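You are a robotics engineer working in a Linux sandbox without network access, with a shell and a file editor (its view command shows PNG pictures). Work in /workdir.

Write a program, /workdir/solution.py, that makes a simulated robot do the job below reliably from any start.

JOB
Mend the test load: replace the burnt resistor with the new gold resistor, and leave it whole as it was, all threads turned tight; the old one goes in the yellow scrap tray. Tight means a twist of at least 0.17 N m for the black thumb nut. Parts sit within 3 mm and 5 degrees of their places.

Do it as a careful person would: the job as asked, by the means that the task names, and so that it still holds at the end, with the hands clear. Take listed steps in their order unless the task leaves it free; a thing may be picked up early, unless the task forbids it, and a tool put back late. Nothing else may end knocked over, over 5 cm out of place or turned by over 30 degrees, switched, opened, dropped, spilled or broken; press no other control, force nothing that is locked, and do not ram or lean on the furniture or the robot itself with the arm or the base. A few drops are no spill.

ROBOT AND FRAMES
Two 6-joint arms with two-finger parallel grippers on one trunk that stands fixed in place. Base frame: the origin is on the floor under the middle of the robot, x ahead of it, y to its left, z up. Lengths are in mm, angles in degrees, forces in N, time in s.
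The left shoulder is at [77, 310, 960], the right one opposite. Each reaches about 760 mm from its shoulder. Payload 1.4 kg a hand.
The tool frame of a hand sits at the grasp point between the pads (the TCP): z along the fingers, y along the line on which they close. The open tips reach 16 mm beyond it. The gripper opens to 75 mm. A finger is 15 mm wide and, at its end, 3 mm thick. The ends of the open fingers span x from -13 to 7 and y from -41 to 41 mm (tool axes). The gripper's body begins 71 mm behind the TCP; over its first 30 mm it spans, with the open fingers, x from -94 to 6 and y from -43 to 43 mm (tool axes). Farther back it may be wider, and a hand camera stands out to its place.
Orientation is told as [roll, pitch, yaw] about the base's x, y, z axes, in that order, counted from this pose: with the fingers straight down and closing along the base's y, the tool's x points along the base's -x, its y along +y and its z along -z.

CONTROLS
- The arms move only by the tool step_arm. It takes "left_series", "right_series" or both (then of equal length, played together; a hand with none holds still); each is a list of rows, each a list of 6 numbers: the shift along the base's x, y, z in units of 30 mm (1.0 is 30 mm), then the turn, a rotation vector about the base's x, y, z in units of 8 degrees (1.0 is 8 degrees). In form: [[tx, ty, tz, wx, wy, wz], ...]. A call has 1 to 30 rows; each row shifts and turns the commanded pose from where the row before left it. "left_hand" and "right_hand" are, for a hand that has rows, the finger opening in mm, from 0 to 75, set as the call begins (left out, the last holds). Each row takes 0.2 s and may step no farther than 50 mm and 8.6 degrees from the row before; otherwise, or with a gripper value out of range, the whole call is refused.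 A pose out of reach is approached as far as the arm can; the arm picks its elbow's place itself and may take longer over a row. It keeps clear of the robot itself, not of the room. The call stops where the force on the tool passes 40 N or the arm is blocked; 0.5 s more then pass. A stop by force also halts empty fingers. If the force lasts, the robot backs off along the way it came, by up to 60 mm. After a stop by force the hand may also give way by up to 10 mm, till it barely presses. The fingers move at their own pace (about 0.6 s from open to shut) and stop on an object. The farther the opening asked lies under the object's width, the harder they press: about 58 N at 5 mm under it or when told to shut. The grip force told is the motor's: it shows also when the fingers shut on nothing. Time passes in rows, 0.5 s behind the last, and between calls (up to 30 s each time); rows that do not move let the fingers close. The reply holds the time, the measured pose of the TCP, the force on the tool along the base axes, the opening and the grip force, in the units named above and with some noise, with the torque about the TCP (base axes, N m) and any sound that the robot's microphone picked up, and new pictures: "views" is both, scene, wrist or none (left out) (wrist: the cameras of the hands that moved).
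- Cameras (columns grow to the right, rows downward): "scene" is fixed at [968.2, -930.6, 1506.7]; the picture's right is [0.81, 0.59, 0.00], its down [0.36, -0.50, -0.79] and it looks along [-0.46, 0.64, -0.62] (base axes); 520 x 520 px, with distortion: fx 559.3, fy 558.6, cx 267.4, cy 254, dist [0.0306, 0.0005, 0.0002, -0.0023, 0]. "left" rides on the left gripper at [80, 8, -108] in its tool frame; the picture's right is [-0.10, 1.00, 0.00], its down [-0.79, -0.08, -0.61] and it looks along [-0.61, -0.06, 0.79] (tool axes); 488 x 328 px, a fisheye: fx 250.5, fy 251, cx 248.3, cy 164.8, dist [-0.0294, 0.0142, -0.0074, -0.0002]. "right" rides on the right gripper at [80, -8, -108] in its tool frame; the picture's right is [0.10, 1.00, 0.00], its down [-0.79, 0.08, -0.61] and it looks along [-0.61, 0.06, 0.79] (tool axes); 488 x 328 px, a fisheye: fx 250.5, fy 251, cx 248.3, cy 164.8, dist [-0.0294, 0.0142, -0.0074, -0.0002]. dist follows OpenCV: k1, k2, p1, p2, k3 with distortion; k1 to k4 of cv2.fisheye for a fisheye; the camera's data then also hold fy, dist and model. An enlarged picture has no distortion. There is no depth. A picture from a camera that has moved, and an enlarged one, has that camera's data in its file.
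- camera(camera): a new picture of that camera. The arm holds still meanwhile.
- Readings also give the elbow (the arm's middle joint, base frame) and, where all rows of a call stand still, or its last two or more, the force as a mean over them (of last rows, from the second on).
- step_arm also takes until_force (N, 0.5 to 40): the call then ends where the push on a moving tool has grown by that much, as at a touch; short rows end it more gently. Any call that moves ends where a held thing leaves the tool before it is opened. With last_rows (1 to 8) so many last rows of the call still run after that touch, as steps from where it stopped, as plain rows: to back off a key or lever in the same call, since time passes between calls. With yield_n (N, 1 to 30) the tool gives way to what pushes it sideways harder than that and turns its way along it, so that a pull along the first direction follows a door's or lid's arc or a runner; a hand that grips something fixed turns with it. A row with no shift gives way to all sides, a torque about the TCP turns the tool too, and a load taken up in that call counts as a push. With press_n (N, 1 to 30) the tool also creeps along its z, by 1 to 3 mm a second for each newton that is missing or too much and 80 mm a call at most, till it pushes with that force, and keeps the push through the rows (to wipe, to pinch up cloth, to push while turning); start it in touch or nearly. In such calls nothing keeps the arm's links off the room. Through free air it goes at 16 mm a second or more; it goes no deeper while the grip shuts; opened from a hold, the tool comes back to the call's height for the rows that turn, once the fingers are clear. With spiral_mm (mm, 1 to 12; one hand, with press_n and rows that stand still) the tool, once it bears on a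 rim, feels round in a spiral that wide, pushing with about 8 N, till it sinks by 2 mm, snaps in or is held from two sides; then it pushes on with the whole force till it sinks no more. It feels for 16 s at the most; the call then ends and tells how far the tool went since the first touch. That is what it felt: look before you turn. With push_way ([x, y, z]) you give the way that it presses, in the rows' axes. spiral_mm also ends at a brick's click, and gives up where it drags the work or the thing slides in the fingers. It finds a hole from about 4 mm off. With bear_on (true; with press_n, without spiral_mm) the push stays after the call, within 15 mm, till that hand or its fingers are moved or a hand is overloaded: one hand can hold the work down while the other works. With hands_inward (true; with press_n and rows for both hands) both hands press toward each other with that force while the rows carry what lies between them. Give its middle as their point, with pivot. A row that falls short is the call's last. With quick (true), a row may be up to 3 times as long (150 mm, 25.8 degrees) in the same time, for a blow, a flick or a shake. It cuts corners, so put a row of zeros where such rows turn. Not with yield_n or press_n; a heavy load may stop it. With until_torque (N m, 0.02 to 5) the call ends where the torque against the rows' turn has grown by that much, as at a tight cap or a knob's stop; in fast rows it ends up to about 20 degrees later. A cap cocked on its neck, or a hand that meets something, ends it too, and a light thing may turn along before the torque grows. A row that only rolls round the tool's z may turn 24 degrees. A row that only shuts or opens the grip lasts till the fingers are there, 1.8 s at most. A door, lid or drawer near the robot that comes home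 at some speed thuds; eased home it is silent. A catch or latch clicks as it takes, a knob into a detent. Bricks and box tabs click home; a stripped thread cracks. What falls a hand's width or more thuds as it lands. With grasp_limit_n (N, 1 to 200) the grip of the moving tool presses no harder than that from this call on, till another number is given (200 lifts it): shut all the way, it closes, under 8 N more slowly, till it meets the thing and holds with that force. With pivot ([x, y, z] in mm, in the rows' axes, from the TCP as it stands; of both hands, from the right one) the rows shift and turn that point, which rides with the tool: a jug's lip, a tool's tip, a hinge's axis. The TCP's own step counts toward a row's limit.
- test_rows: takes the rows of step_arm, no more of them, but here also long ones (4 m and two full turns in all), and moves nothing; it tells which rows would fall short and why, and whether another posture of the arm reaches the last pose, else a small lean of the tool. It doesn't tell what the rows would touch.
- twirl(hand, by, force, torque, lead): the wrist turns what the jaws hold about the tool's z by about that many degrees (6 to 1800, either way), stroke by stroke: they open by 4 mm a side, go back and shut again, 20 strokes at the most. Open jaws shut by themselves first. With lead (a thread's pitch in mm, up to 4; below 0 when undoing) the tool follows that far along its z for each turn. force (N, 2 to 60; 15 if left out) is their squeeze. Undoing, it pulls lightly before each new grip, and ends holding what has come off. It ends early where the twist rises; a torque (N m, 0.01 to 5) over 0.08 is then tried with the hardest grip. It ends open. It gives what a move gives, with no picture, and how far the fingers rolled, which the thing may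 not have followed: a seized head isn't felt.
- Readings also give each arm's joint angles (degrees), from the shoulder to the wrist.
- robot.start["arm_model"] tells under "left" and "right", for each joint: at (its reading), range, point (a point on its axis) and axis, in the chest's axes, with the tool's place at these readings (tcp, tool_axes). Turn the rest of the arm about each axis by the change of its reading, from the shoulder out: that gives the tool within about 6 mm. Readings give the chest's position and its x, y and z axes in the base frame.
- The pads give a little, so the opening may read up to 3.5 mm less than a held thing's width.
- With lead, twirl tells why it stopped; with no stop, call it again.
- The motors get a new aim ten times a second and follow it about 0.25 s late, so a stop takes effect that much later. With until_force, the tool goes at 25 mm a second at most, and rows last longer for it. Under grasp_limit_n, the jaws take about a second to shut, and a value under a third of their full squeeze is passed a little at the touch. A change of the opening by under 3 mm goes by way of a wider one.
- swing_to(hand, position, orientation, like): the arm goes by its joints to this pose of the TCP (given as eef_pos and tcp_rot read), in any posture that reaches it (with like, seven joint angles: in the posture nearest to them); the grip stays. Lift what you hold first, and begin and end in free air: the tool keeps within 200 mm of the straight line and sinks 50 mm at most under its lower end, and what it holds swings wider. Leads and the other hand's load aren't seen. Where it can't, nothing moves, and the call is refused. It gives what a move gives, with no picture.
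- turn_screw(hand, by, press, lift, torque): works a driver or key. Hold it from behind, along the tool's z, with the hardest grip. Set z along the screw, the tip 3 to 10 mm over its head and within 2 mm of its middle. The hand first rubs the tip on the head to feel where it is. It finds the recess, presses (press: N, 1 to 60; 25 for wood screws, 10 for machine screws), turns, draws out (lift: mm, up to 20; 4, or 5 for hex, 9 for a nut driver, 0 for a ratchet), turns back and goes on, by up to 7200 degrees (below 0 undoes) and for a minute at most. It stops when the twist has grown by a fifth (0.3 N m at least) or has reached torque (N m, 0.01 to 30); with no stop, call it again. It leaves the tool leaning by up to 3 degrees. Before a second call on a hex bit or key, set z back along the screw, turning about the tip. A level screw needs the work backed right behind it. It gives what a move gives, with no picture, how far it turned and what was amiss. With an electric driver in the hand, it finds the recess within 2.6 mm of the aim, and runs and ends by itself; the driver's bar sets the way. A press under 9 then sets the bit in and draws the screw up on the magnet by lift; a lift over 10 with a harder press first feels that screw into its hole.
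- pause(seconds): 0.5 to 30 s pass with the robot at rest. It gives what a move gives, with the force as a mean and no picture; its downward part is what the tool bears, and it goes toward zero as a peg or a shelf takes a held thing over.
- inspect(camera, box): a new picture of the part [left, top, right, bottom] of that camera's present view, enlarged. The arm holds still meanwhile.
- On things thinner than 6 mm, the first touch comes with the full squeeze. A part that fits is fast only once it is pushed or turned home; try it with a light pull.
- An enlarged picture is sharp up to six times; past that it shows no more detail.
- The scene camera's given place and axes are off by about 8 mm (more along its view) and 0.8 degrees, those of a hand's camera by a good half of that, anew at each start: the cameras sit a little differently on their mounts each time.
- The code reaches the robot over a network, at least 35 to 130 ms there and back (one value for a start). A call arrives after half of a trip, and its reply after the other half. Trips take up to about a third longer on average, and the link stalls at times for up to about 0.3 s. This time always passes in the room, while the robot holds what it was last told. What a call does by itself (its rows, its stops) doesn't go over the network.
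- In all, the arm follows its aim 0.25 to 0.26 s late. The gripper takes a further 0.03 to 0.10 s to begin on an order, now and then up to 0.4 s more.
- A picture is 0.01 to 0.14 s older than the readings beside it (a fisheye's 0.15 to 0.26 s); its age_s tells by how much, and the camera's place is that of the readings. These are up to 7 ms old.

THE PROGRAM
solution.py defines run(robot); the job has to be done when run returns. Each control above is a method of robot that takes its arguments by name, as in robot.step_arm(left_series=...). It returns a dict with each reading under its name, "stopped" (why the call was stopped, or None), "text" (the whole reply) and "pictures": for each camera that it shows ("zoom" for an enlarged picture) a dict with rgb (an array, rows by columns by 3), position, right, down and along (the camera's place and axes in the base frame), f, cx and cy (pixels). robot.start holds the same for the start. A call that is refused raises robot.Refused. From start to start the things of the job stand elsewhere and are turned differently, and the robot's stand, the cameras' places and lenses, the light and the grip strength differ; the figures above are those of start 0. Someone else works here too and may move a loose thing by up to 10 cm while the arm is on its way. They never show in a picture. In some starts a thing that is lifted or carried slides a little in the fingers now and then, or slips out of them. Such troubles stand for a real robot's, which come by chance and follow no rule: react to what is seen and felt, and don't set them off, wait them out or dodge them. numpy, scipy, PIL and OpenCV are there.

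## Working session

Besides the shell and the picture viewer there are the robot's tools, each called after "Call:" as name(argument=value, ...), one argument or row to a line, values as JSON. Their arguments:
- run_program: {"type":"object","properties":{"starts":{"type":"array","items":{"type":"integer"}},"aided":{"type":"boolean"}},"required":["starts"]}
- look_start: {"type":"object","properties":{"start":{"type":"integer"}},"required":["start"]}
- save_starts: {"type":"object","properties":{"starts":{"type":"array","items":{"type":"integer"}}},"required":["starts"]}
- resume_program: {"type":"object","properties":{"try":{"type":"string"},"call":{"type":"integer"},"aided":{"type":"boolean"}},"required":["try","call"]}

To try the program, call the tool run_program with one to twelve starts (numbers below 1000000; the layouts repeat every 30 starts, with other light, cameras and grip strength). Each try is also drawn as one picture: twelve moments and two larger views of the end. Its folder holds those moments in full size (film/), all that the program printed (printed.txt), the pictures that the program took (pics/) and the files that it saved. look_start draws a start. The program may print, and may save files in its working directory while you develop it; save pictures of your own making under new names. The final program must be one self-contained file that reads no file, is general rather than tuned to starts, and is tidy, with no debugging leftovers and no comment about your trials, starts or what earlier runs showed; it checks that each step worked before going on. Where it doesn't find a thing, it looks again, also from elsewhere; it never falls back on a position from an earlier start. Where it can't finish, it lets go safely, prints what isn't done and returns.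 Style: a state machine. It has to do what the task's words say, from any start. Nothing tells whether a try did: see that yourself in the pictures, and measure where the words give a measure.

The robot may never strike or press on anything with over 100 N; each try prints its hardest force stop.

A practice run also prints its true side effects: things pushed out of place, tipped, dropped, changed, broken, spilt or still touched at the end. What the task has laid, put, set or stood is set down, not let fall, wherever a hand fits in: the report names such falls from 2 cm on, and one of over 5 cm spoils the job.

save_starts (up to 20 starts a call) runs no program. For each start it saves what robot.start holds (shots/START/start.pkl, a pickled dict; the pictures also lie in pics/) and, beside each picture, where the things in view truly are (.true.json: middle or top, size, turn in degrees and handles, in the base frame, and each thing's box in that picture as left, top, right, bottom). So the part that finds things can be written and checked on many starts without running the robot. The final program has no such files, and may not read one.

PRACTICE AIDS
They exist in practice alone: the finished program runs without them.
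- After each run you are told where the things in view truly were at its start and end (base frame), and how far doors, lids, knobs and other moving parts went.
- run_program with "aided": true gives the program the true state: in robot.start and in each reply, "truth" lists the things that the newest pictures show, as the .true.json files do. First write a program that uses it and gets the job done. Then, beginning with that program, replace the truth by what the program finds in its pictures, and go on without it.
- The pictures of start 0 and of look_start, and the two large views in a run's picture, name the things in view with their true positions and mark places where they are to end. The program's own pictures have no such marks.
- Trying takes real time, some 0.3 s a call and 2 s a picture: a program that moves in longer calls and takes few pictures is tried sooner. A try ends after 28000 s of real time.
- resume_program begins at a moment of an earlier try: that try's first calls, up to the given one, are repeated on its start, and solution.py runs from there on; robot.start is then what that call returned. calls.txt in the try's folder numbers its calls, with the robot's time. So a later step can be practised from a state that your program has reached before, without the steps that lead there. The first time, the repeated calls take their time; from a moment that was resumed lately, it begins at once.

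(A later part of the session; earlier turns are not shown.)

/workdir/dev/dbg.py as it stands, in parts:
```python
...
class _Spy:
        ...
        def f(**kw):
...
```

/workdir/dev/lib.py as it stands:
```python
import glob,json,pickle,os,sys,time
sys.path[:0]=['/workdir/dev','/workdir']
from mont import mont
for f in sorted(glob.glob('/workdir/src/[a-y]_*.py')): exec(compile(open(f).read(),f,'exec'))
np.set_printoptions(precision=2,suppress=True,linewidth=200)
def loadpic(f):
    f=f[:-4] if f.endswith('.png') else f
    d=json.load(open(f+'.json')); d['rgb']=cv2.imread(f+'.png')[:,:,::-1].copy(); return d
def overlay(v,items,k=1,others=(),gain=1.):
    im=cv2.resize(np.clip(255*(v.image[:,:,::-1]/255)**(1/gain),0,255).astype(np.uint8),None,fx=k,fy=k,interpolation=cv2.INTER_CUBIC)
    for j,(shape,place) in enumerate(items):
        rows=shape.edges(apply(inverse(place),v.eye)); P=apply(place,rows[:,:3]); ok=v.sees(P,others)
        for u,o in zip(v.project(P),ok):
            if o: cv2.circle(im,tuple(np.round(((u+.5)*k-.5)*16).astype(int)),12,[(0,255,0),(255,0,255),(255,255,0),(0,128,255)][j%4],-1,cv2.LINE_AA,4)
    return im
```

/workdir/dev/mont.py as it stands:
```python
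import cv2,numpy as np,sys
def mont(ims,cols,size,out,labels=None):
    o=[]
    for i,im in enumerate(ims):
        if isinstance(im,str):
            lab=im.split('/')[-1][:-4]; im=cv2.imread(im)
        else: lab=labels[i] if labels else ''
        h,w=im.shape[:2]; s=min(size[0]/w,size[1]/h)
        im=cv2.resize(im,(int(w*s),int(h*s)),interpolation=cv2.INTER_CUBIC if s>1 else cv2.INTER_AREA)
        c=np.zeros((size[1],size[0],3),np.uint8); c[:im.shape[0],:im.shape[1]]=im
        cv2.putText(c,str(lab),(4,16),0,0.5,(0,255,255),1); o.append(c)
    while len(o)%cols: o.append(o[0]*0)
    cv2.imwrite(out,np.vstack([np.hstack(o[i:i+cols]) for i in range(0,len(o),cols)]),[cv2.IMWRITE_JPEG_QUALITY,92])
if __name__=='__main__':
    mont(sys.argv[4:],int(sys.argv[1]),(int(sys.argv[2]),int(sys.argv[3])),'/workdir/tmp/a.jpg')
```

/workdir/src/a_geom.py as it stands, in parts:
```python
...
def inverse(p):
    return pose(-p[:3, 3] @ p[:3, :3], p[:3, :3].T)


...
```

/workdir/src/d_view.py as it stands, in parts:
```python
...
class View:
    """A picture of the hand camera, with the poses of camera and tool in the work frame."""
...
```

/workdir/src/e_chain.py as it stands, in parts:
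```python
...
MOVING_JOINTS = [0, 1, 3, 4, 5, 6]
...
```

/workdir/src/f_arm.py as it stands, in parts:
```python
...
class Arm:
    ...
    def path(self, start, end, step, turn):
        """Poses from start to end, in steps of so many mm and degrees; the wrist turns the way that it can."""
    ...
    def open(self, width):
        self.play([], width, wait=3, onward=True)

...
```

Call:
run_program(
  starts=[4,28,14],
  aided=true,
)

```text
start 4: the program ran to its end; ended at 382 s after 263 calls; force stops 0; side effects: ld burnt resistor is still touched; picture: runs/011_start4/film.png
truly, at the start (base frame, mm): black heat sink middle [510.0, 150.0, 844.0], turned -90.0 degrees; red vented cover middle [510.0, 150.0, 864.0], turned -90.0 degrees; gold resistor middle [510.0, 192.0, 826.0], turned -90.0 degrees; gold resistor middle [430.0, 177.0, 818.0], turned 30.0 degrees; gold resistor middle [510.0, 108.0, 826.0], turned -90.0 degrees; black thumb nut middle [510.0, 222.0, 863.0], turned -90.0 degrees; black thumb nut middle [510.0, 78.0, 863.0], turned -90.0 degrees; burnt resistor middle [510.0, 150.0, 826.0], turned -90.0 degrees; scrap tray top [510.0, -25.0, 812.0], turned -90.0 degrees; test load leaflet middle [488.0, -409.0, 933.0], turned -91.0 degrees; test load case middle [510.0, 150.0, 835.0], turned -90.0 degrees; teal kit board middle [500.0, 150.0, 806.0], turned -90.0 degrees; flux pen middle [626.0, -235.0, 806.0], turned -88.0 degrees; yellow scrap tray middle [510.0, -25.0, 821.0], turned -90.0 degrees; blue heat mat middle [700.0, -235.0, 801.0], turned -90.0 degrees; blue repair board middle [705.0, -235.0, 804.0], turned -90.0 degrees
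truly, at the end (base frame, mm): black heat sink middle [514.0, 444.0, 813.0], turned -90.0 degrees; red vented cover middle [439.0, 529.0, 812.0], turned -91.0 degrees; gold resistor middle [510.0, 192.0, 826.0], turned -90.0 degrees; gold resistor middle [430.0, 177.0, 818.0], turned 30.0 degrees; gold resistor middle [510.0, 108.0, 826.0], turned -90.0 degrees; black thumb nut middle [455.0, 298.0, 815.0], turned 14.0 degrees; black thumb nut middle [458.0, 340.0, 815.0], turned -45.0 degrees; burnt resistor middle [530.0, 150.0, 924.0], turned -150.0 degrees; scrap tray top [510.0, -25.0, 812.0], turned -90.0 degrees; test load case middle [510.0, 150.0, 835.0], turned -90.0 degrees; teal kit board middle [500.0, 150.0, 806.0], turned -90.0 degrees; test load leaflet middle [488.0, -409.0, 933.0], turned -91.0 degrees; yellow scrap tray middle [510.0, -25.0, 821.0], turned -90.0 degrees; coin cell marked C middle [665.0, 378.0, 802.0], turned 30.0 degrees; dark red radio development board middle [798.0, 155.0, 808.0], turned 2.0 degrees; mini USB plug middle [796.0, 224.0, 811.0], turned -178.0 degrees
truly, parts that move: tester contact arm turns from -40 (shut) to 0 (open) degrees: -40 at the start, -40 to -40 on the way, -40 at the end; power source slide switch slides from 0 (shut) to 3 (open) mm: 0 at the start, 0 to 0 on the way, 0 at the end; BTN1 button slides from 0 (shut) to 1 (open) mm: -0 at the start, -0 to -0 on the way, -0 at the end; BTN0 button slides from 0 (shut) to 1 (open) mm: -0 at the start, -0 to -0 on the way, -0 at the end

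start 28: the program ran to its end; ended at 383 s after 258 calls; force stops 6, the hardest at 43 N; side effects: flux brush was pushed out of place; picture: runs/011_start28/film.png
truly, at the start (base frame, mm): black heat sink middle [460.0, 50.0, 844.0], turned -90.0 degrees; red vented cover middle [460.0, 50.0, 864.0], turned -90.0 degrees; gold resistor middle [460.0, 92.0, 826.0], turned -90.0 degrees; gold resistor middle [373.0, -40.0, 818.0], turned 178.0 degrees; gold resistor middle [460.0, 8.0, 826.0], turned -90.0 degrees; black thumb nut middle [460.0, 122.0, 863.0], turned -90.0 degrees; black thumb nut middle [460.0, -22.0, 863.0], turned -90.0 degrees; burnt resistor middle [460.0, 50.0, 826.0], turned -90.0 degrees; scrap tray top [460.0, -125.0, 812.0], turned -90.0 degrees; test load leaflet middle [429.0, -474.0, 933.0], turned -91.0 degrees; yellow scrap tray middle [460.0, -125.0, 821.0], turned -90.0 degrees; flux pen middle [576.0, -335.0, 806.0], turned -88.0 degrees; test load case middle [460.0, 50.0, 835.0], turned -90.0 degrees; teal kit board middle [450.0, 50.0, 806.0], turned -90.0 degrees; blue heat mat middle [650.0, -335.0, 801.0], turned -90.0 degrees; flux brush middle [631.0, -203.0, 806.0], turned -10.0 degrees
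truly, at the end (base frame, mm): black heat sink middle [521.0, -2.0, 847.0], turned -91.0 degrees; red vented cover middle [522.0, -3.0, 867.0], turned -90.0 degrees; gold resistor middle [521.0, 39.0, 828.0], turned -90.0 degrees; gold resistor middle [405.0, -81.0, 809.0], turned -178.0 degrees; gold resistor middle [521.0, -45.0, 830.0], turned -90.0 degrees; black thumb nut middle [459.0, 149.0, 815.0], turned 10.0 degrees; black thumb nut middle [521.0, -74.0, 868.0], turned 32.0 degrees; burnt resistor middle [521.0, -3.0, 829.0], turned -90.0 degrees; scrap tray top [537.0, -170.0, 812.0], turned -85.0 degrees; test load case middle [521.0, -3.0, 838.0], turned -90.0 degrees; teal kit board middle [518.0, 1.0, 806.0], turned -85.0 degrees; test load leaflet middle [429.0, -474.0, 933.0], turned -91.0 degrees; yellow scrap tray middle [537.0, -170.0, 821.0], turned -85.0 degrees; flux pen middle [576.0, -335.0, 806.0], turned -88.0 degrees; coin cell marked C middle [615.0, 278.0, 802.0], turned 30.0 degrees; dark red radio development board middle [748.0, 55.0, 808.0], turned 2.0 degrees
truly, parts that move: tester contact arm turns from -40 (shut) to 0 (open) degrees: -40 at the start, -40 to -40 on the way, -40 at the end; power source slide switch slides from 0 (shut) to 3 (open) mm: 0 at the start, 0 to 0 on the way, 0 at the end

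start 14: the program ran to its end; ended at 368 s after 258 calls; force stops 0; side effects: ld burnt resistor is still touched; picture: runs/011_start14/film.png
truly, at the start (base frame, mm): black heat sink middle [360.0, 100.0, 844.0], turned -90.0 degrees; red vented cover middle [360.0, 100.0, 864.0], turned -90.0 degrees; gold resistor middle [260.0, 123.0, 817.0], turned -94.0 degrees; black thumb nut middle [360.0, 172.0, 863.0], turned -90.0 degrees; black thumb nut middle [360.0, 28.0, 863.0], turned -90.0 degrees; burnt resistor middle [360.0, 100.0, 826.0], turned -90.0 degrees; scrap tray top [360.0, -75.0, 812.0], turned -90.0 degrees; flux pen middle [476.0, -285.0, 806.0], turned -88.0 degrees; blue heat mat middle [550.0, -285.0, 801.0], turned -90.0 degrees; blue repair board middle [555.0, -285.0, 804.0], turned -90.0 degrees; flux brush middle [531.0, -153.0, 806.0], turned -10.0 degrees; clogged fume filter middle [680.0, -272.0, 882.0], turned -90.0 degrees; test load leaflet middle [344.0, -421.0, 933.0], turned -90.0 degrees; soldering iron cord middle [608.0, -453.0, 807.0]; fume fan middle [700.0, -272.0, 869.0], turned -90.0 degrees; alcohol dispenser middle [640.0, -135.0, 842.0], turned -90.0 degrees
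truly, at the end (base frame, mm): black heat sink middle [379.0, 456.0, 808.0], turned -82.0 degrees; red vented cover middle [292.0, 479.0, 812.0], turned -90.0 degrees; gold resistor middle [361.0, 142.0, 826.0], turned -90.0 degrees; gold resistor middle [259.0, 123.0, 817.0], turned -93.0 degrees; gold resistor middle [361.0, 58.0, 826.0], turned -90.0 degrees; black thumb nut middle [307.0, 241.0, 815.0], turned 16.0 degrees; black thumb nut middle [306.0, 287.0, 815.0], turned 23.0 degrees; burnt resistor middle [379.0, 101.0, 923.0], turned -150.0 degrees; scrap tray top [360.0, -75.0, 812.0], turned -90.0 degrees; flux pen middle [476.0, -285.0, 806.0], turned -88.0 degrees; blue heat mat middle [550.0, -285.0, 801.0], turned -90.0 degrees; blue repair board middle [555.0, -285.0, 804.0], turned -90.0 degrees; test load case middle [361.0, 100.0, 835.0], turned -90.0 degrees; teal kit board middle [350.0, 100.0, 806.0], turned -90.0 degrees; flux brush middle [531.0, -153.0, 806.0], turned -10.0 degrees; clogged fume filter middle [680.0, -272.0, 882.0], turned -90.0 degrees
```

```bash
cd /workdir; grep -v '  fit' runs/011_start28/log.txt | cut -c1-190 | sed -n '1,75p'
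```

```text
[4 3.0] learnt; left [-0.13  0.29  0.05  0.04  0.03 -0.14]
[6 5.5] learnt; left [-0.13  0.12 -0.24  0.01 -0.18 -0.34]
[8 8.5] learnt; left [ 0.25  0.07 -0.27  0.13  0.19  0.38]
[10 10.9] mount [ 0.18 -0.34 -0.07] 1.0
[12 12.3] learnt; left [ 0.28 -0.32 -0.32 -0.05 -0.48  0.08]
[12 12.3] stroke (20, np.float64(-116.02844526228114), np.float64(63.97155473771886))
[14 14.3] learnt; left [ 1.37 -0.23  0.12 -0.05 -0.34 -0.02]
[16 17.9] learnt; left [-0.72  3.49  0.36 -0.03  0.    0.17]
[18 18.9] learnt; left [ 0.31  5.2  -0.41 -0.12 -0.15  0.24]
[19 18.9] nut rel cover [-0.21 71.3  57.1 ] grip rel nut [ 0.5  -4.16 19.98] [[460.0, 122.0, 863.0], [460.0, -22.0, 863.0]]
[21 22.4] learnt; left [ 0.68 -0.41  0.91 -0.05 -0.2  -0.33]
[22 22.4] nut rel cover [ 1.93 71.43 54.82] grip rel nut [-3.87  1.16 17.11] [[460.0, 122.0, 863.0], [460.0, -22.0, 863.0]]
[24 26.0] learnt; left [-3.79 -1.01  0.11  0.12 -0.2  -0.03]
[25 26.0] nut rel cover [ 0.73 73.09 56.13] grip rel nut [ 4.3   0.09 22.06] [[460.0, 122.0, 863.0], [460.0, -22.0, 863.0]]
[25 26.0] centres [-0.23 76.85 54.3   3.63 71.26 55.75 -3.03 72.07 55.25]
[27 27.5] learnt; left [-3.74 -1.98  0.21  0.1  -0.13 -0.17]
[28 27.5] nut rel cover [ 0.46 73.02 56.08] grip rel nut [0.13 1.77 9.59] [[460.0, 122.0, 863.0], [460.0, -22.0, 863.0]]
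[29 32.0] turned 180.0 w 22.4 35.0 F [-6.   3.9  2.6] [-0.38 -0.07 -0.05] err [-2.18 -2.82  0.18 -0.92  0.31 -0.83]
[31 35.0] learnt; left [-3.05 -1.59 -0.09  0.08 -0.04 -0.7 ]
[32 35.0] nut rel cover [ 0.87 74.41 57.37] grip rel nut [0.1  0.95 8.31] [[460.0, 122.0, 863.0], [460.0, -22.0, 863.0]]
[33 40.0] turned 360.0 w 22.9 13.3 F [-4.8  2.6  0. ] [ 0.01  0.22 -0.07] err [-1.13 -1.77 -0.07 -0.63 -0.01 -0.95]
[35 47.6] turned 540.0 w 22.8 13.7 F [-5.5  3.1  0.5] [-0.01 -0.11 -0.07] err [-0.24 -0.11 -0.42 -0.61  0.08 -0.81]
[37 55.4] turned 720.0 w 23.0 14.1 F [-3.8  2.  -0.2] [ 0.02  0.2  -0.06] err [-0.51 -0.81 -0.6  -0.57 -0.34 -1.06]
[39 58.4] learnt; left [-1.47  0.09  0.41  0.06  0.02 -0.32]
[40 58.4] nut rel cover [ 0.85 73.44 58.35] grip rel nut [-1.57 -0.78  9.  ] [[460.0, 122.0, 865.0], [460.0, -22.0, 863.0]]
[41 63.4] turned 900.0 w 23.0 15.1 F [1.6 0.4 0. ] [-0.01  0.16 -0.04] err [-0.01 -0.5   0.12 -0.6  -0.12 -1.17]
[43 71.0] turned 1080.0 w 22.9 12.7 F [-4.2  4.6  0.1] [-0.02  0.05 -0.07] err [-0.02 -0.66 -1.44 -0.47  0.12 -0.77]
[45 78.7] turned 1260.0 w 22.7 13.4 F [ 2.3 -1.4  2.8] [ 0.04  0.12 -0.04] err [ 0.38 -0.09 -0.79 -0.68 -0.1  -1.07]
[47 86.3] turned 1440.0 w 22.7 15.2 F [-1.5  0.7 -0.1] [ 0.08  0.18 -0.08] err [-0.4  -0.59 -0.78 -0.62 -0.23 -0.9 ]
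[49 89.3] learnt; left [-1.4  -0.19 -0.46  0.15  0.16 -0.47]
[50 89.3] nut rel cover [ 0.57 73.32 60.46] grip rel nut [-2.2  -0.3   8.94] [[460.0, 122.0, 867.0], [460.0, -22.0, 863.0]]
[51 94.3] turned 1620.0 w 22.8 13.2 F [-5.3  3.2 -0.3] [-0.04  0.06 -0.06] err [ 0.11 -0.94 -1.42 -0.51 -0.14 -1.21]
[53 102.2] turned 1800.0 w 22.7 15.8 F [-4.   2.1 -0.3] [ 0.03  0.14 -0.07] err [-0.12 -0.92 -1.82 -0.58 -0.1  -1.01]
[55 110.0] turned 1980.0 w 22.8 15.4 F [-4.2  3.3  0.5] [ 0.04  0.25 -0.01] err [ 0.17 -0.85 -0.94 -0.54 -0.22 -1.15]
[57 113.0] learnt; left [-1.77 -0.38 -0.16  0.03 -0.13 -1.04]
[58 113.0] nut rel cover [ 1.39 73.33 62.93] grip rel nut [-2.93  0.14  7.28] [[460.0, 122.0, 868.0], [460.0, -22.0, 863.0]]
[59 118.0] turned 2160.0 w 22.9 15.1 F [-1.6  1.7  0.6] [ 0.02  0.23 -0.06] err [ 0.29 -0.97 -1.19 -0.52 -0.19 -1.07]
[61 125.8] turned 2340.0 w 23.1 14.9 F [-5.8  4.7 -0.3] [-0.05  0.01 -0.04] err [ 0.4  -0.7  -1.27 -0.51 -0.19 -0.76]
[62 127.4] lifted 23.1 [[460.0, 123.0, 889.0], [460.0, -22.0, 863.0]]
[63 127.4] in hand [ 0.68 -0.45 -7.77]
[65 130.5] in hand [-0.18 -0.93 -7.97]
[69 133.0] in hand [-0.11 -0.47 -8.06]
[71 134.2] down 8 [-0.04  0.01  9.64] [-0.9  0.3  1.1]
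[72 135.1] down 6 [0.38 0.51 7.64] [-1.7  1.   0.3]
[73 136.1] down 4 [1.   0.09 5.53] [0.4 0.2 0.7]
[74 137.0] down 2 [ 0.33 -0.    3.73] [-1.   1.1  1.4]
[75 138.0] down 0 [ 0.17 -0.2   1.29] [0.8 0.6 1.4]
[76 139.0] down -2 [0.43 0.45 0.41] [0.  0.8 3.7]
[78 140.3] in hand [  2.25   3.09 -11.5 ]
[79 141.7] stroke (20, np.float64(-120.26769576225176), np.float64(39.73230423774824))
[81 144.2] learnt; left [1.4  0.2  0.3  0.05 0.52 0.09]
[83 147.6] learnt; left [ 3.44 -2.02  7.34 -1.23 -1.07  0.24]
[86 148.7] nut rel cover [ -1.98 -71.17  53.41] grip rel nut [ 0.69  5.86 14.8 ] [[407.0, 199.0, 815.0], [460.0, -22.0, 863.0]]
[88 151.7] learnt; left [ 1.82 -0.01 -0.68  0.11  0.27  0.12]
[89 151.7] nut rel cover [ -0.05 -72.04  55.57] grip rel nut [-13.4   11.49  20.49] [[407.0, 199.0, 815.0], [460.0, -22.0, 863.0]]
[92 155.2] nut rel cover [  1.68 -74.7   54.83] grip rel nut [ 17.66 -13.66  30.46] [[409.0, 197.0, 815.0], [464.0, -24.0, 863.0]]
[92 155.2] centres [ -6.18 -74.2   60.72   1.93 -72.06  54.18   2.53 -73.86  53.44]
[97 159.8] learnt; left [ 2.33  2.12 -2.13 -0.1   0.27  1.27]
[98 159.8] nut rel cover [  1.05 -77.43  57.07] grip rel nut [-2.92  0.4   8.46] [[413.0, 193.0, 815.0], [469.0, -28.0, 863.0]]
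[99 164.7] turned 160.0 w 23.4 38.4 F [ 7.4 -9.6 -0.8] [ 0.63  0.38 -0.16] err [-4.79  0.47 -0.05 -7.31 -4.88 -1.09]
[100 167.7] STOP stopped in row 10 (left hand): the force on the tool passed its limit at 40 N (the readings are from after the stop); the commanded pose is now the me
[102 167.7] nut rel cover [  0.64 -73.41  54.16] grip rel nut [-13.75  14.03  13.54] [[420.0, 184.0, 815.0], [467.0, -39.0, 867.0]]
[103 173.1] turned 320.0 w 0.0 18.7 F [-2.2  3.1 -0.4] [-0.01  0.   -0.06] err [-2.15  2.2   1.44 -1.17 -0.15 -1.98]
[104 176.1] STOP stopped in row 10 (left hand): the force on the tool passed its limit at 42 N (the readings are from after the stop); the commanded pose is now the me
[105 181.4] turned 480.0 w 0.0 28.3 F [-4.8  5.5 -0.1] [-0.04 -0.04 -0.03] err [-2.37 -0.37  2.03 -0.9  -0.43 -0.49]
[106 184.5] STOP stopped in row 10 (left hand): the force on the tool passed its limit at 40 N (the readings are from after the stop); the commanded pose is now the me
[107 189.6] turned 640.0 w 0.0 36.6 F [-5.2  6.1 -1.8] [-0.06  0.03 -0.02] err [-4.19  1.91 -0.07 -1.93 -1.   -0.59]
[108 192.6] STOP stopped in row 10 (left hand): the force on the tool passed its limit at 40 N (the readings are from after the stop); the commanded pose is now the me
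[110 192.6] nut rel cover [  3.68 -72.87  58.78] grip rel nut [-28.48  10.01   3.37] [[450.0, 157.0, 815.0], [506.0, -67.0, 867.0]]
[111 198.0] turned 800.0 w 0.2 26.8 F [-5.2  4.8 -0.9] [-0.07 -0.01 -0.04] err [ 2.33 -0.78  6.39 -1.12 -0.21 -0.58]
[113 207.9] turned 960.0 w 0.2 20.9 F [-3.5  3.9 -0.5] [-0.03  0.03 -0.06] err [ 2.34 -0.77  6.9  -1.07  0.   -0.7 ]
[115 216.9] turned 1120.0 w 0.2 40.8 F [-2.2  3.  -0.2] [-0.11 -0.06 -0.02] err [ 4.35 -2.69  7.39 -1.33 -0.69 -0.56]
[117 225.9] turned 1280.0 w 0.1 29.0 F [-3.3  3.9 -0.2] [-0.13 -0.02 -0.04] err [ 2.77 -0.74  6.08 -1.06 -0.15 -0.34]
[120 228.7] nut rel cover [ -3.17 -70.82  56.62] grip rel nut [ 26.94 -18.09  27.9 ] [[459.0, 149.0, 815.0], [522.0, -74.0, 867.0]]
[121 234.6] turned 1440.0 w 0.0 3.8 F [-5.5  5.3 -1.1] [-0.18 -0.16  0.  ] err [ 5.8  -4.57  4.76 -1.59 -0.94 -0.6 ]
```

```bash
cd /workdir; grep -v 'turned\|learnt' runs/011_start4/log.txt | cut -c1-170 | sed -n '8,200p' | grep -v 'fit COVER.*sup 0.9' | head -110
```

```text
[12 12.2]   fit ? [  5.84   1.87 -15.73] [-0.13 -0.07  0.16] d [-3.52  1.87 -0.25] sup 0.38 20
[12 12.2]   fit ? [ -1.98   6.2  -10.93] [ 0.02  0.   -0.04] d [-8.22  6.2  -0.61] sup 0.44 23
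[12 12.2]   fit ? [-5.19  6.12  1.61] [ 0.05 -0.05 -0.01] d [-8.31  6.12  6.77] sup 1.0 52
[12 12.2]   fit ? [-5.19  6.12  1.61] [ 0.05 -0.06 -0.01] d [-5.19  6.12  1.61] sup 1.0 52
[12 12.2]   fit ? [-5.19  6.12  1.62] [ 0.05 -0.06 -0.01] d [-2.07  6.12 -3.54] sup 1.0 52
[12 12.2]   fit ? [-5.19  6.12  1.62] [ 0.05 -0.06 -0.01] d [ 1.05  6.12 -8.7 ] sup 1.0 52
[12 12.2]   fit ? [-9.97  7.99  9.62] [ 0.26 -0.16  0.44] d [-0.61  7.99 -5.86] sup 0.52 27
[12 12.2] mount [ 5.2  -6.11 -1.61] 1.0
[14 13.6] stroke (20, np.float64(-97.28191595565752), np.float64(82.71808404434248))
[21 20.4]   fit NUT [-1.13 73.75 56.86] [-0.02 -0.03 -0.01] d [ 0.1  -0.06  1.25] sup 0.67 59
[21 20.4] nut rel cover [ 0.1  71.94 56.25] grip rel nut [ 1.07 -1.45 16.36] [[510.0, 222.0, 863.0], [510.0, 78.0, 863.0]]
[24 24.0]   fit NUT [ 0.41 71.95 55.48] [-0.04 -0.11  0.06] d [-0.37  0.15  0.3 ] sup 0.68 60
[24 24.0] nut rel cover [-0.37 72.15 55.3 ] grip rel nut [-0.47 -0.44 19.62] [[510.0, 222.0, 863.0], [510.0, 78.0, 863.0]]
[27 27.7]   fit NUT [-2.08 69.25 55.1 ] [ 0.05  0.21 -0.34] d [ 0.54 -0.26  0.28] sup 0.82 72
[27 27.7] nut rel cover [ 0.54 71.75 55.28] grip rel nut [ 1.58  4.3  21.22] [[510.0, 222.0, 863.0], [510.0, 78.0, 863.0]]
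[27 27.7] centres [-1.22 74.29 55.54  0.99 72.42 55.21 -2.08 69.25 54.82]
[30 29.3]   fit NUT [-1.62 67.51 55.43] [ 0.01 -0.02 -0.3 ] d [0.11 0.12 0.23] sup 0.75 66
[30 29.3] nut rel cover [ 0.11 72.12 55.23] grip rel nut [0.65 3.08 9.68] [[510.0, 222.0, 863.0], [510.0, 78.0, 863.0]]
[34 36.8]   fit NUT [-0.51 71.27 56.37] [-0.03 -0.02 -0.96] d [0.2  0.8  0.54] sup 0.74 65
[34 36.8] nut rel cover [ 0.19 72.8  56.04] grip rel nut [ 0.89 -1.28  9.59] [[510.0, 222.0, 863.0], [510.0, 78.0, 863.0]]
[42 61.3]   fit NUT [-0.53 71.13 57.61] [-0.02 -0.07 -0.62] d [-0.    0.74  0.39] sup 0.67 59
[42 61.3] nut rel cover [-0.01 72.74 57.39] grip rel nut [-0.4  -1.03 10.03] [[510.0, 222.0, 865.0], [510.0, 78.0, 863.0]]
[52 94.0]   fit NUT [ 0.26 71.51 60.52] [-0.1   0.03 -0.05] d [0.85 0.32 2.19] sup 0.6 53
[52 94.0] nut rel cover [ 0.85 72.32 61.19] grip rel nut [-1.88 -1.34  7.26] [[510.0, 222.0, 867.0], [510.0, 78.0, 863.0]]
[60 118.6]   fit NUT [-0.28 71.87 61.29] [ 0.06  0.04 -0.21] d [-0.34  0.22  0.25] sup 0.58 51
[60 118.6] nut rel cover [-0.34 72.22 60.75] grip rel nut [ 0.17 -1.11 10.14] [[510.0, 222.0, 868.0], [510.0, 78.0, 863.0]]
[64 133.1] lifted 24.0 [[510.0, 220.0, 891.0], [510.0, 78.0, 863.0]]
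[65 133.1]   fit NUT [-0.91 71.7  84.27] [0.21 0.36 0.  ] d [-0.15 -2.02  2.4 ] sup 0.53 32
[65 133.1] in hand [-0.15 -2.02 -8.1 ]
[67 136.4]   fit NUT [-0.91 72.81 93.58] [ 0.   -0.65 -0.  ] d [-1.03  0.31  2.46] sup 0.5 30
[67 136.4] in hand [-1.03  0.31 -8.04]
[69 137.7]   fit BOARD [ 4.32  2.4  -0.8 ] [-0.16 -0.16  0.08] d [ 4.32  2.4  -0.8 ] sup 0.81 120
[71 139.0]   fit NUT [-46.51 151.45  19.92] [0.58 0.99 0.  ] d [ 3.34 -0.28 -0.39] sup 0.58 34
[71 139.0] in hand [  3.34  -0.28 -10.89]
[72 139.0]   fit BOARD [ 5.1   1.73 -2.11] [0.66 0.29 0.59] d [ 5.1   1.73 -2.11] sup 0.94 97
[73 140.3] down 8 [-0.06  0.25  9.28] [ 0.5 -0.6  1.3]
[74 141.3] down 6 [-0.34  0.77  7.1 ] [0.3 0.5 1.5]
[75 142.3] down 4 [-0.04  0.29  5.39] [0.2 0.4 1. ]
[76 143.3] down 2 [ 0.68 -0.12  3.72] [0.6 0.4 1.6]
[77 144.3] down 0 [-0.15 -0.29  1.79] [-2.9  0.9 -0.3]
[78 145.3] down -2 [-0.23 -0.57 -0.4 ] [-1.7  0.4  0.8]
[80 146.7]   fit NUT [-51.32 149.47   7.33] [ 0.25 -0.71 -0.1 ] d [-0.99  0.14 -0.27] sup 0.62 55
[80 146.7] in hand [ -0.99   0.14 -10.77]
[81 148.0] stroke (20, np.float64(-103.83683420715985), np.float64(46.16316579284015))
[88 155.1]   fit NUT [  1.92 -70.24  55.62] [ 0.03 -0.1   0.21] d [1.71 1.06 0.52] sup 0.66 58
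[88 155.1] nut rel cover [  1.72 -70.95  55.51] grip rel nut [-1.62 -4.15 17.43] [[455.0, 298.0, 815.0], [510.0, 78.0, 863.0]]
[91 158.3]   fit NUT [  2.41 -72.15  54.99] [-0.44  0.1   0.19] d [ 1.09 -0.23 -1.31] sup 0.57 50
[91 158.3] nut rel cover [  1.09 -72.22  53.69] grip rel nut [-1.89  2.09 21.54] [[455.0, 298.0, 815.0], [510.0, 78.0, 863.0]]
[94 161.8]   fit NUT [ -0.19 -73.86  55.52] [-0.33  0.1  -0.08] d [ 0.72 -1.63  0.76] sup 0.61 54
[94 161.8] nut rel cover [  0.72 -73.64  55.76] grip rel nut [-0.9   2.64 20.2 ] [[455.0, 298.0, 815.0], [510.0, 78.0, 863.0]]
[94 161.8] centres [  1.89 -70.21  54.88   2.56 -71.93  56.35  -0.19 -73.86  54.76]
[100 165.9]   fit NUT [ -0.52 -73.74  55.63] [-0.11  0.02  0.07] d [ 0.3  -0.01  0.61] sup 0.55 48
[100 165.9] nut rel cover [  0.3  -72.01  55.61] grip rel nut [ 0.29 -0.18  9.66] [[455.0, 298.0, 815.0], [510.0, 78.0, 863.0]]
[104 173.7]   fit NUT [  0.26 -71.33  56.19] [ 0.01  0.15 -0.59] d [-0.72  0.71  0.82] sup 0.5 44
[104 173.7] nut rel cover [ -0.73 -71.3   56.23] grip rel nut [ 1.27 -4.02  9.37] [[455.0, 298.0, 815.0], [510.0, 78.0, 863.0]]
[112 196.8]   fit NUT [  0.36 -71.47  57.51] [-0.11  0.3   0.16] d [-0.66 -0.51  0.92] sup 0.66 58
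[112 196.8] nut rel cover [ -0.67 -72.51  57.59] grip rel nut [ 1.33 -2.69  7.85] [[455.0, 298.0, 815.0], [511.0, 78.0, 864.0]]
[122 226.6]   fit NUT [  0.1  -72.72  59.66] [-0.14 -0.17 -0.49] d [-0.53 -0.99  0.61] sup 0.62 55
[122 226.6] nut rel cover [ -0.51 -73.    58.94] grip rel nut [ 2.06 -2.62  6.35] [[455.0, 298.0, 815.0], [511.0, 78.0, 866.0]]
[130 249.5]   fit NUT [  0.11 -72.34  60.3 ] [-0.17 -0.14 -1.01] d [ 0.6  -1.09 -0.02] sup 0.65 57
[130 249.5] nut rel cover [  0.62 -73.08  59.56] grip rel nut [ 2.57 -1.77  7.06] [[455.0, 298.0, 815.0], [511.0, 78.0, 867.0]]
[138 277.8] lifted 24.1 [[455.0, 298.0, 815.0], [514.0, 79.0, 894.0]]
[139 277.8]   fit NUT [  5.84 -71.9   81.36] [ 0.75  0.07 -0.02] d [ 1.83 -0.95  0.23] sup 0.23 16
[139 277.8] in hand [  1.83  -0.95 -10.27]
[141 280.7]   fit NUT [ -1.56 -73.25  93.31] [ 0.33 -0.39 -0.01] d [-1.21 -1.16  5.38] sup 0.2 14
[141 280.7] in hand [-1.21 -1.16 -5.12]
[143 283.0]   fit BOARD [ 4.75  1.12 -0.68] [0.48 0.65 0.65] d [ 4.75  1.12 -0.68] sup 0.86 101
[145 284.3]   fit NUT [-49.95 188.25  18.96] [ 0.22  0.12 -0.05] d [ 0.46 -1.92 -0.05] sup 0.21 15
[145 284.3] in hand [  0.46  -1.92 -10.55]
[146 284.3]   fit BOARD [ 4.13  0.05 -1.34] [0.29 0.17 0.34] d [ 4.13  0.05 -1.34] sup 0.95 82
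[147 285.6] down 8 [-0.32  0.58  9.42] [-1.1 -0.2  1.4]
[148 286.6] down 6 [-1.35  0.59  7.44] [ 0.1 -0.7  1.2]
[149 287.6] down 4 [-1.13  1.28  6.45] [-0.2  0.5  1.4]
[150 288.6] down 2 [-1.65  0.98  3.85] [-0.6 -0.7  1.4]
[151 289.6] down 0 [-0.67  0.6   1.99] [-0.4  0.   1.4]
[152 290.6] down -2 [-1.17  0.09 -0.48] [-2.3  0.1  2.4]
[154 292.0]   fit NUT [-50.26 189.46   7.91] [-0.03 -0.26  0.04] d [ 0.81 -3.04 -0.05] sup 0.73 64
[154 292.0] in hand [  0.81  -3.04 -10.55]
[155 293.3] cal [ 0.93  0.54  1.21 -1.68 -1.52  0.75  7.57 25.36 -2.54  0.21 -1.19 -0.63  6.4  -6.07 -1.68 -0.36  0.09 -0.93]
[163 302.2] cover 55.8
[166 303.2] cover 55.8 [ 1.2 -0.7 -2.7]
[168 304.7]   fit COVER [-0.23 -0.39 63.58] [ 0.04 -0.19 -0.11] d [ 0.34 -0.94  0.36] sup 0.89 301
[169 304.7] cover 55.8 [-0.1 -0.2 -3. ]
[171 307.1]   fit COVER [-1.5  -0.21 97.61] [ 0.2   0.24 -0.21] d [ 0.42 -0.77  0.25] sup 0.86 291
[172 307.1] cover 55.8 [-0.2  0.1 -2.6]
[177 312.5] down 8 [ 2.99 -2.08  6.19] [ 0.7 -0.2  0. ]
[178 313.3] down 6 [ 1.24 -3.32  3.88] [ 1.3  1.7 -0.6]
[179 314.1] down 4 [ 1.23 -2.82  3.19] [0.1 0.  0.5]
[180 314.9] down 2 [ 1.24 -3.05  1.71] [-0.2 -0.3  1.2]
[181 315.7] down 0 [ 1.97 -1.82  0.56] [ 0.2 -0.9  1.6]
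[182 316.5] down -2 [ 1.88 -1.4  -0.14] [-0.3 -1.9  3.4]
[183 317.3] down -4 [ 1.77 -0.97 -0.73] [0.1 0.1 9.1]
[206 337.1] sink 35.7
[209 338.1] sink 35.7 [-5.2  0.5 -2. ]
[212 339.5] sink 35.7 [ 7.1 -1.8 -1.4]
[215 340.9] sink 35.7 [ 1.  -0.4 -4. ]
[218 342.7] sink 35.7 [-1.2 -1.1 -2.6]
[223 347.4] down 8 [ -9.47 -89.62  60.37] [-2.7 -1.  -2. ]
[224 348.4] down 6 [ -7.88 -89.5   58.97] [-6.2 -2.  -2.6]
[225 349.5] down 4 [ -7.07 -89.59  56.78] [-8.  -3.4 -2. ]
[226 350.5] down 2 [ -8.68 -90.25  53.47] [ 0.  -0.5 -2.2]
[227 351.5] down 0 [ -7.4  -90.46  53.88] [-7.5 -3.1 -1.8]
[228 352.5] down -2 [ -9.98 -91.3   50.05] [-0.9 -0.1 -1.9]
[229 353.6] down -4 [ -8.52 -90.99  49.37] [-3.9 -1.  -1.7]
[254 375.4] burnt 17.4
[255 377.6] SOUND heard: pop
```

```bash
cd /workdir; sed -n '/^\[79 /,/^\[100 /p' runs/011_start28/log.txt | grep 'fit' | cut -c1-150; cat >> dev/lib.py <<'EOF'
class Run:
    def __init__(s,d):
        s.d='/workdir/runs/'+d; s.D=pickle.load(open(s.d+'/dbg.pkl','rb')); s.views={v['n']:v for v in s.D['views']}
        s.files={int(os.path.basename(f)[:3+(os.path.basename(f)[3]!='_')]):f for f in glob.glob(s.d+'/pics/*.png')}
        s.start=int(d.split('start')[1])
    def view(s,n):
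        m=s.views[n]; v=View(loadpic(s.files[n]),m['joints'],m['width']); v.camera=m['camera']; v.tool=m['tool']; v.truth=m['truth']; v.n=n; return v
    def fits(s,n=None,name=None): return [f for f in s.D['fits'] if (n is None or f[0]==n) and (name is None or f[1]==name)]
    def over(s,n,k=1,gain=1.):
        v=s.view(n); fs=s.fits(n)
        if fs: v.tool=fs[-1][6]@inverse(v.camera)@v.tool; v.camera=fs[-1][6]
        return overlay(v,[(globals()[f[1]],f[3]) for f in fs if f[1] in globals()],k,gain=gain)
    def calls(s,a,b):
        for i,(k,kw,r) in enumerate(s.D['calls'][a-1:b],a):
            if 'left_eef_pos' in r: print(i,k,len(kw.get('left_series',[])),(np.sum(kw.get('left_series',[[0]*6]),0)*np.repeat([30,8],3)).round(1),r['left_eef_pos'],r['left_tcp_rot'],np.array(r['left_joint angles'])[MOVING_JOINTS].round(0),r['left_wrist_force'],r['left_width'],(r['stopped'] or '')[:40])
EOF
python3 - <<'EOF'
import sys; sys.path.insert(0,'/workdir/dev')
from lib import *
R=Run('011_start28'); R.calls(79,100)
ns=[16,18,24,83,85,88,91,97]
mont([R.over(n,1) for n in ns],4,(400,270),'tmp/a.jpg',ns)
EOF
```

```text
[81 144.2]   fit COVER [ 2.84  0.43 52.65] [0.04 0.54 0.12] d [2.84 0.43 0.65] sup 1.0 278
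[83 147.6]   fit COVER [ 7.25 -5.15 62.13] [-1.39 -1.34  0.27] d [ 7.25 -5.15 10.13] sup 0.95 341
[85 148.7]   fit COVER [-4.08 -2.56 57.01] [-0.34  2.69  0.11] d [-4.08 -2.56  5.01] sup 0.23 76
[86 148.7]   fit NUT [ -5.84 -73.73  58.94] [-0.35  2.69  0.11] d [-2.05  0.82 -1.5 ] sup 0.14 12
[88 151.7]   fit COVER [ 2.42  0.02 51.06] [0.12 0.36 0.1 ] d [ 2.42  0.02 -0.94] sup 0.97 297
[89 151.7]   fit NUT [  1.93 -72.06  54.75] [0.11 0.25 0.11] d [-0.05 -0.04  0.57] sup 0.73 64
[91 155.2]   fit COVER [ 2.06  0.81 49.43] [-0.8   0.25 -0.95] d [ 2.06  0.81 -2.57] sup 0.31 76
[92 155.2]   fit NUT [  2.53 -73.86  53.3 ] [-0.8   0.25 -0.95] d [ 1.64 -2.73 -0.14] sup 0.12 10
[97 159.8]   fit COVER [ 3.11  2.4  49.53] [-0.11  0.32  1.31] d [ 3.11  2.4  -2.47] sup 0.79 190
[98 159.8]   fit NUT [  5.11 -75.26  55.06] [-0.07  0.25  1.26] d [ 1.18 -5.4   2.08] sup 0.61 54
79 step_arm 3 [ 2.3  5.9 89.1  1.4 -0.4  0.2] [406.7, 199.1, 913.0] [-0.6, -22.1, -15.9] [ 16.  10. 109.  39.  89.   0.] [-0.8, -1.1, -2.4] 39.8 
80 step_arm 7 [  44.6 -227.3    9.4   -1.     0.3  -21.7] [453.7, -27.4, 925.7] [-1.1, -22.6, -37.2] [40. 46. 54. 58. 90.  2.] [-6.1, 6.3, -2.3] 43.9 
82 step_arm 11 [  2.6  -8.8 -18.3  -2.7   2.8  79.8] [471.6, -52.8, 907.7] [-9.7, -19.9, 45.0] [ 42.  64.  23.  82. 109.  83.] [-2.2, 3.2, -3.2] 43.9 
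84 step_arm 1 [-11.1  13.6 -17.1   3.8   3.7   0.8] [454.5, -34.2, 888.2] [-2.8, -19.5, 43.6] [ 42.  63.  28.  84. 109.  84.] [2.9, -4.3, -0.7] 43.9 
87 step_arm 11 [ -0.9   5.5   1.4   1.4  -3.1 -79.8] [441.8, -17.2, 888.6] [2.9, -22.1, -37.7] [41. 42. 68. 48. 94.  3.] [1.5, -1.5, -0.7] 43.9 
90 step_arm 12 [ 23.3  -9.7   1.    1.4   1.3 -80.8] [483.0, -40.8, 897.7] [7.3, -22.2, -117.2] [ 37.  67.  20.  82.  70. -77.] [-12.8, 9.4, 1.4] 45.0 
93 step_arm 6 [-15.1  11.5 -19.5   3.9   4.3  -2.9] [471.1, -34.9, 878.1] [3.9, -21.5, -120.2] [ 37.  66.  26.  82.  69. -81.] [4.6, -3.6, 3.8] 43.3 
94 step_arm 2 [-3.2  5.6  0.1  1.9  1.8  1.4] [461.4, -26.6, 876.4] [1.1, -21.0, -119.0] [ 37.  64.  29.  83.  69. -81.] [5.2, -4.7, 5.3] 44.4 
95 step_arm 1 [ 6.5 -2.7  1.8  0.2 -0.3  1.2] [464.9, -26.8, 876.4] [1.5, -20.9, -117.8] [ 37.  65.  28.  82.  70. -80.] [-9.5, 5.9, -0.4] 44.1 
96 step_arm 1 [ 3.  -2.5  1.8  0.3  0.1 -0.2] [466.5, -29.0, 876.5] [1.9, -20.9, -117.6] [ 37.  65.  27.  82.  70. -79.] [-8.5, 5.5, -1.9] 44.0 
99 step_arm 13 [-12.9 -12.    8.4  -4.8   5.2 159.9] [446.9, -37.3, 886.0] [-13.0, -18.1, 46.1] [ 42.  45.  64.  57. 107.  84.] [7.4, -9.6, -0.8] 23.4 
100 step_arm 10 [  13.6   11.5   -7.7    4.8   -5.2 -159.9] [443.9, -15.7, 885.3] [-4.9, -20.1, -105.6] [ 37.  62.  32.  83.  70. -69.] [-2.7, 0.4, -2.8] 38.1 stopped in row 10 (left hand): the forceTraceback (most recent call last):
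  File "<stdin>", line 5, in <module>
  File "/workdir/dev/lib.py", line 25, in over
    v=s.view(n); fs=s.fits(n)
  File "/workdir/dev/lib.py", line 22, in view
    m=s.views[n]; v=View(loadpic(s.files[n]),m['joints'],m['width']); v.camera=m['camera']; v.tool=m['tool']; v.truth=m['truth']; v.n=n; return v
                                 ~~~~~~~^^^
KeyError: 18
```

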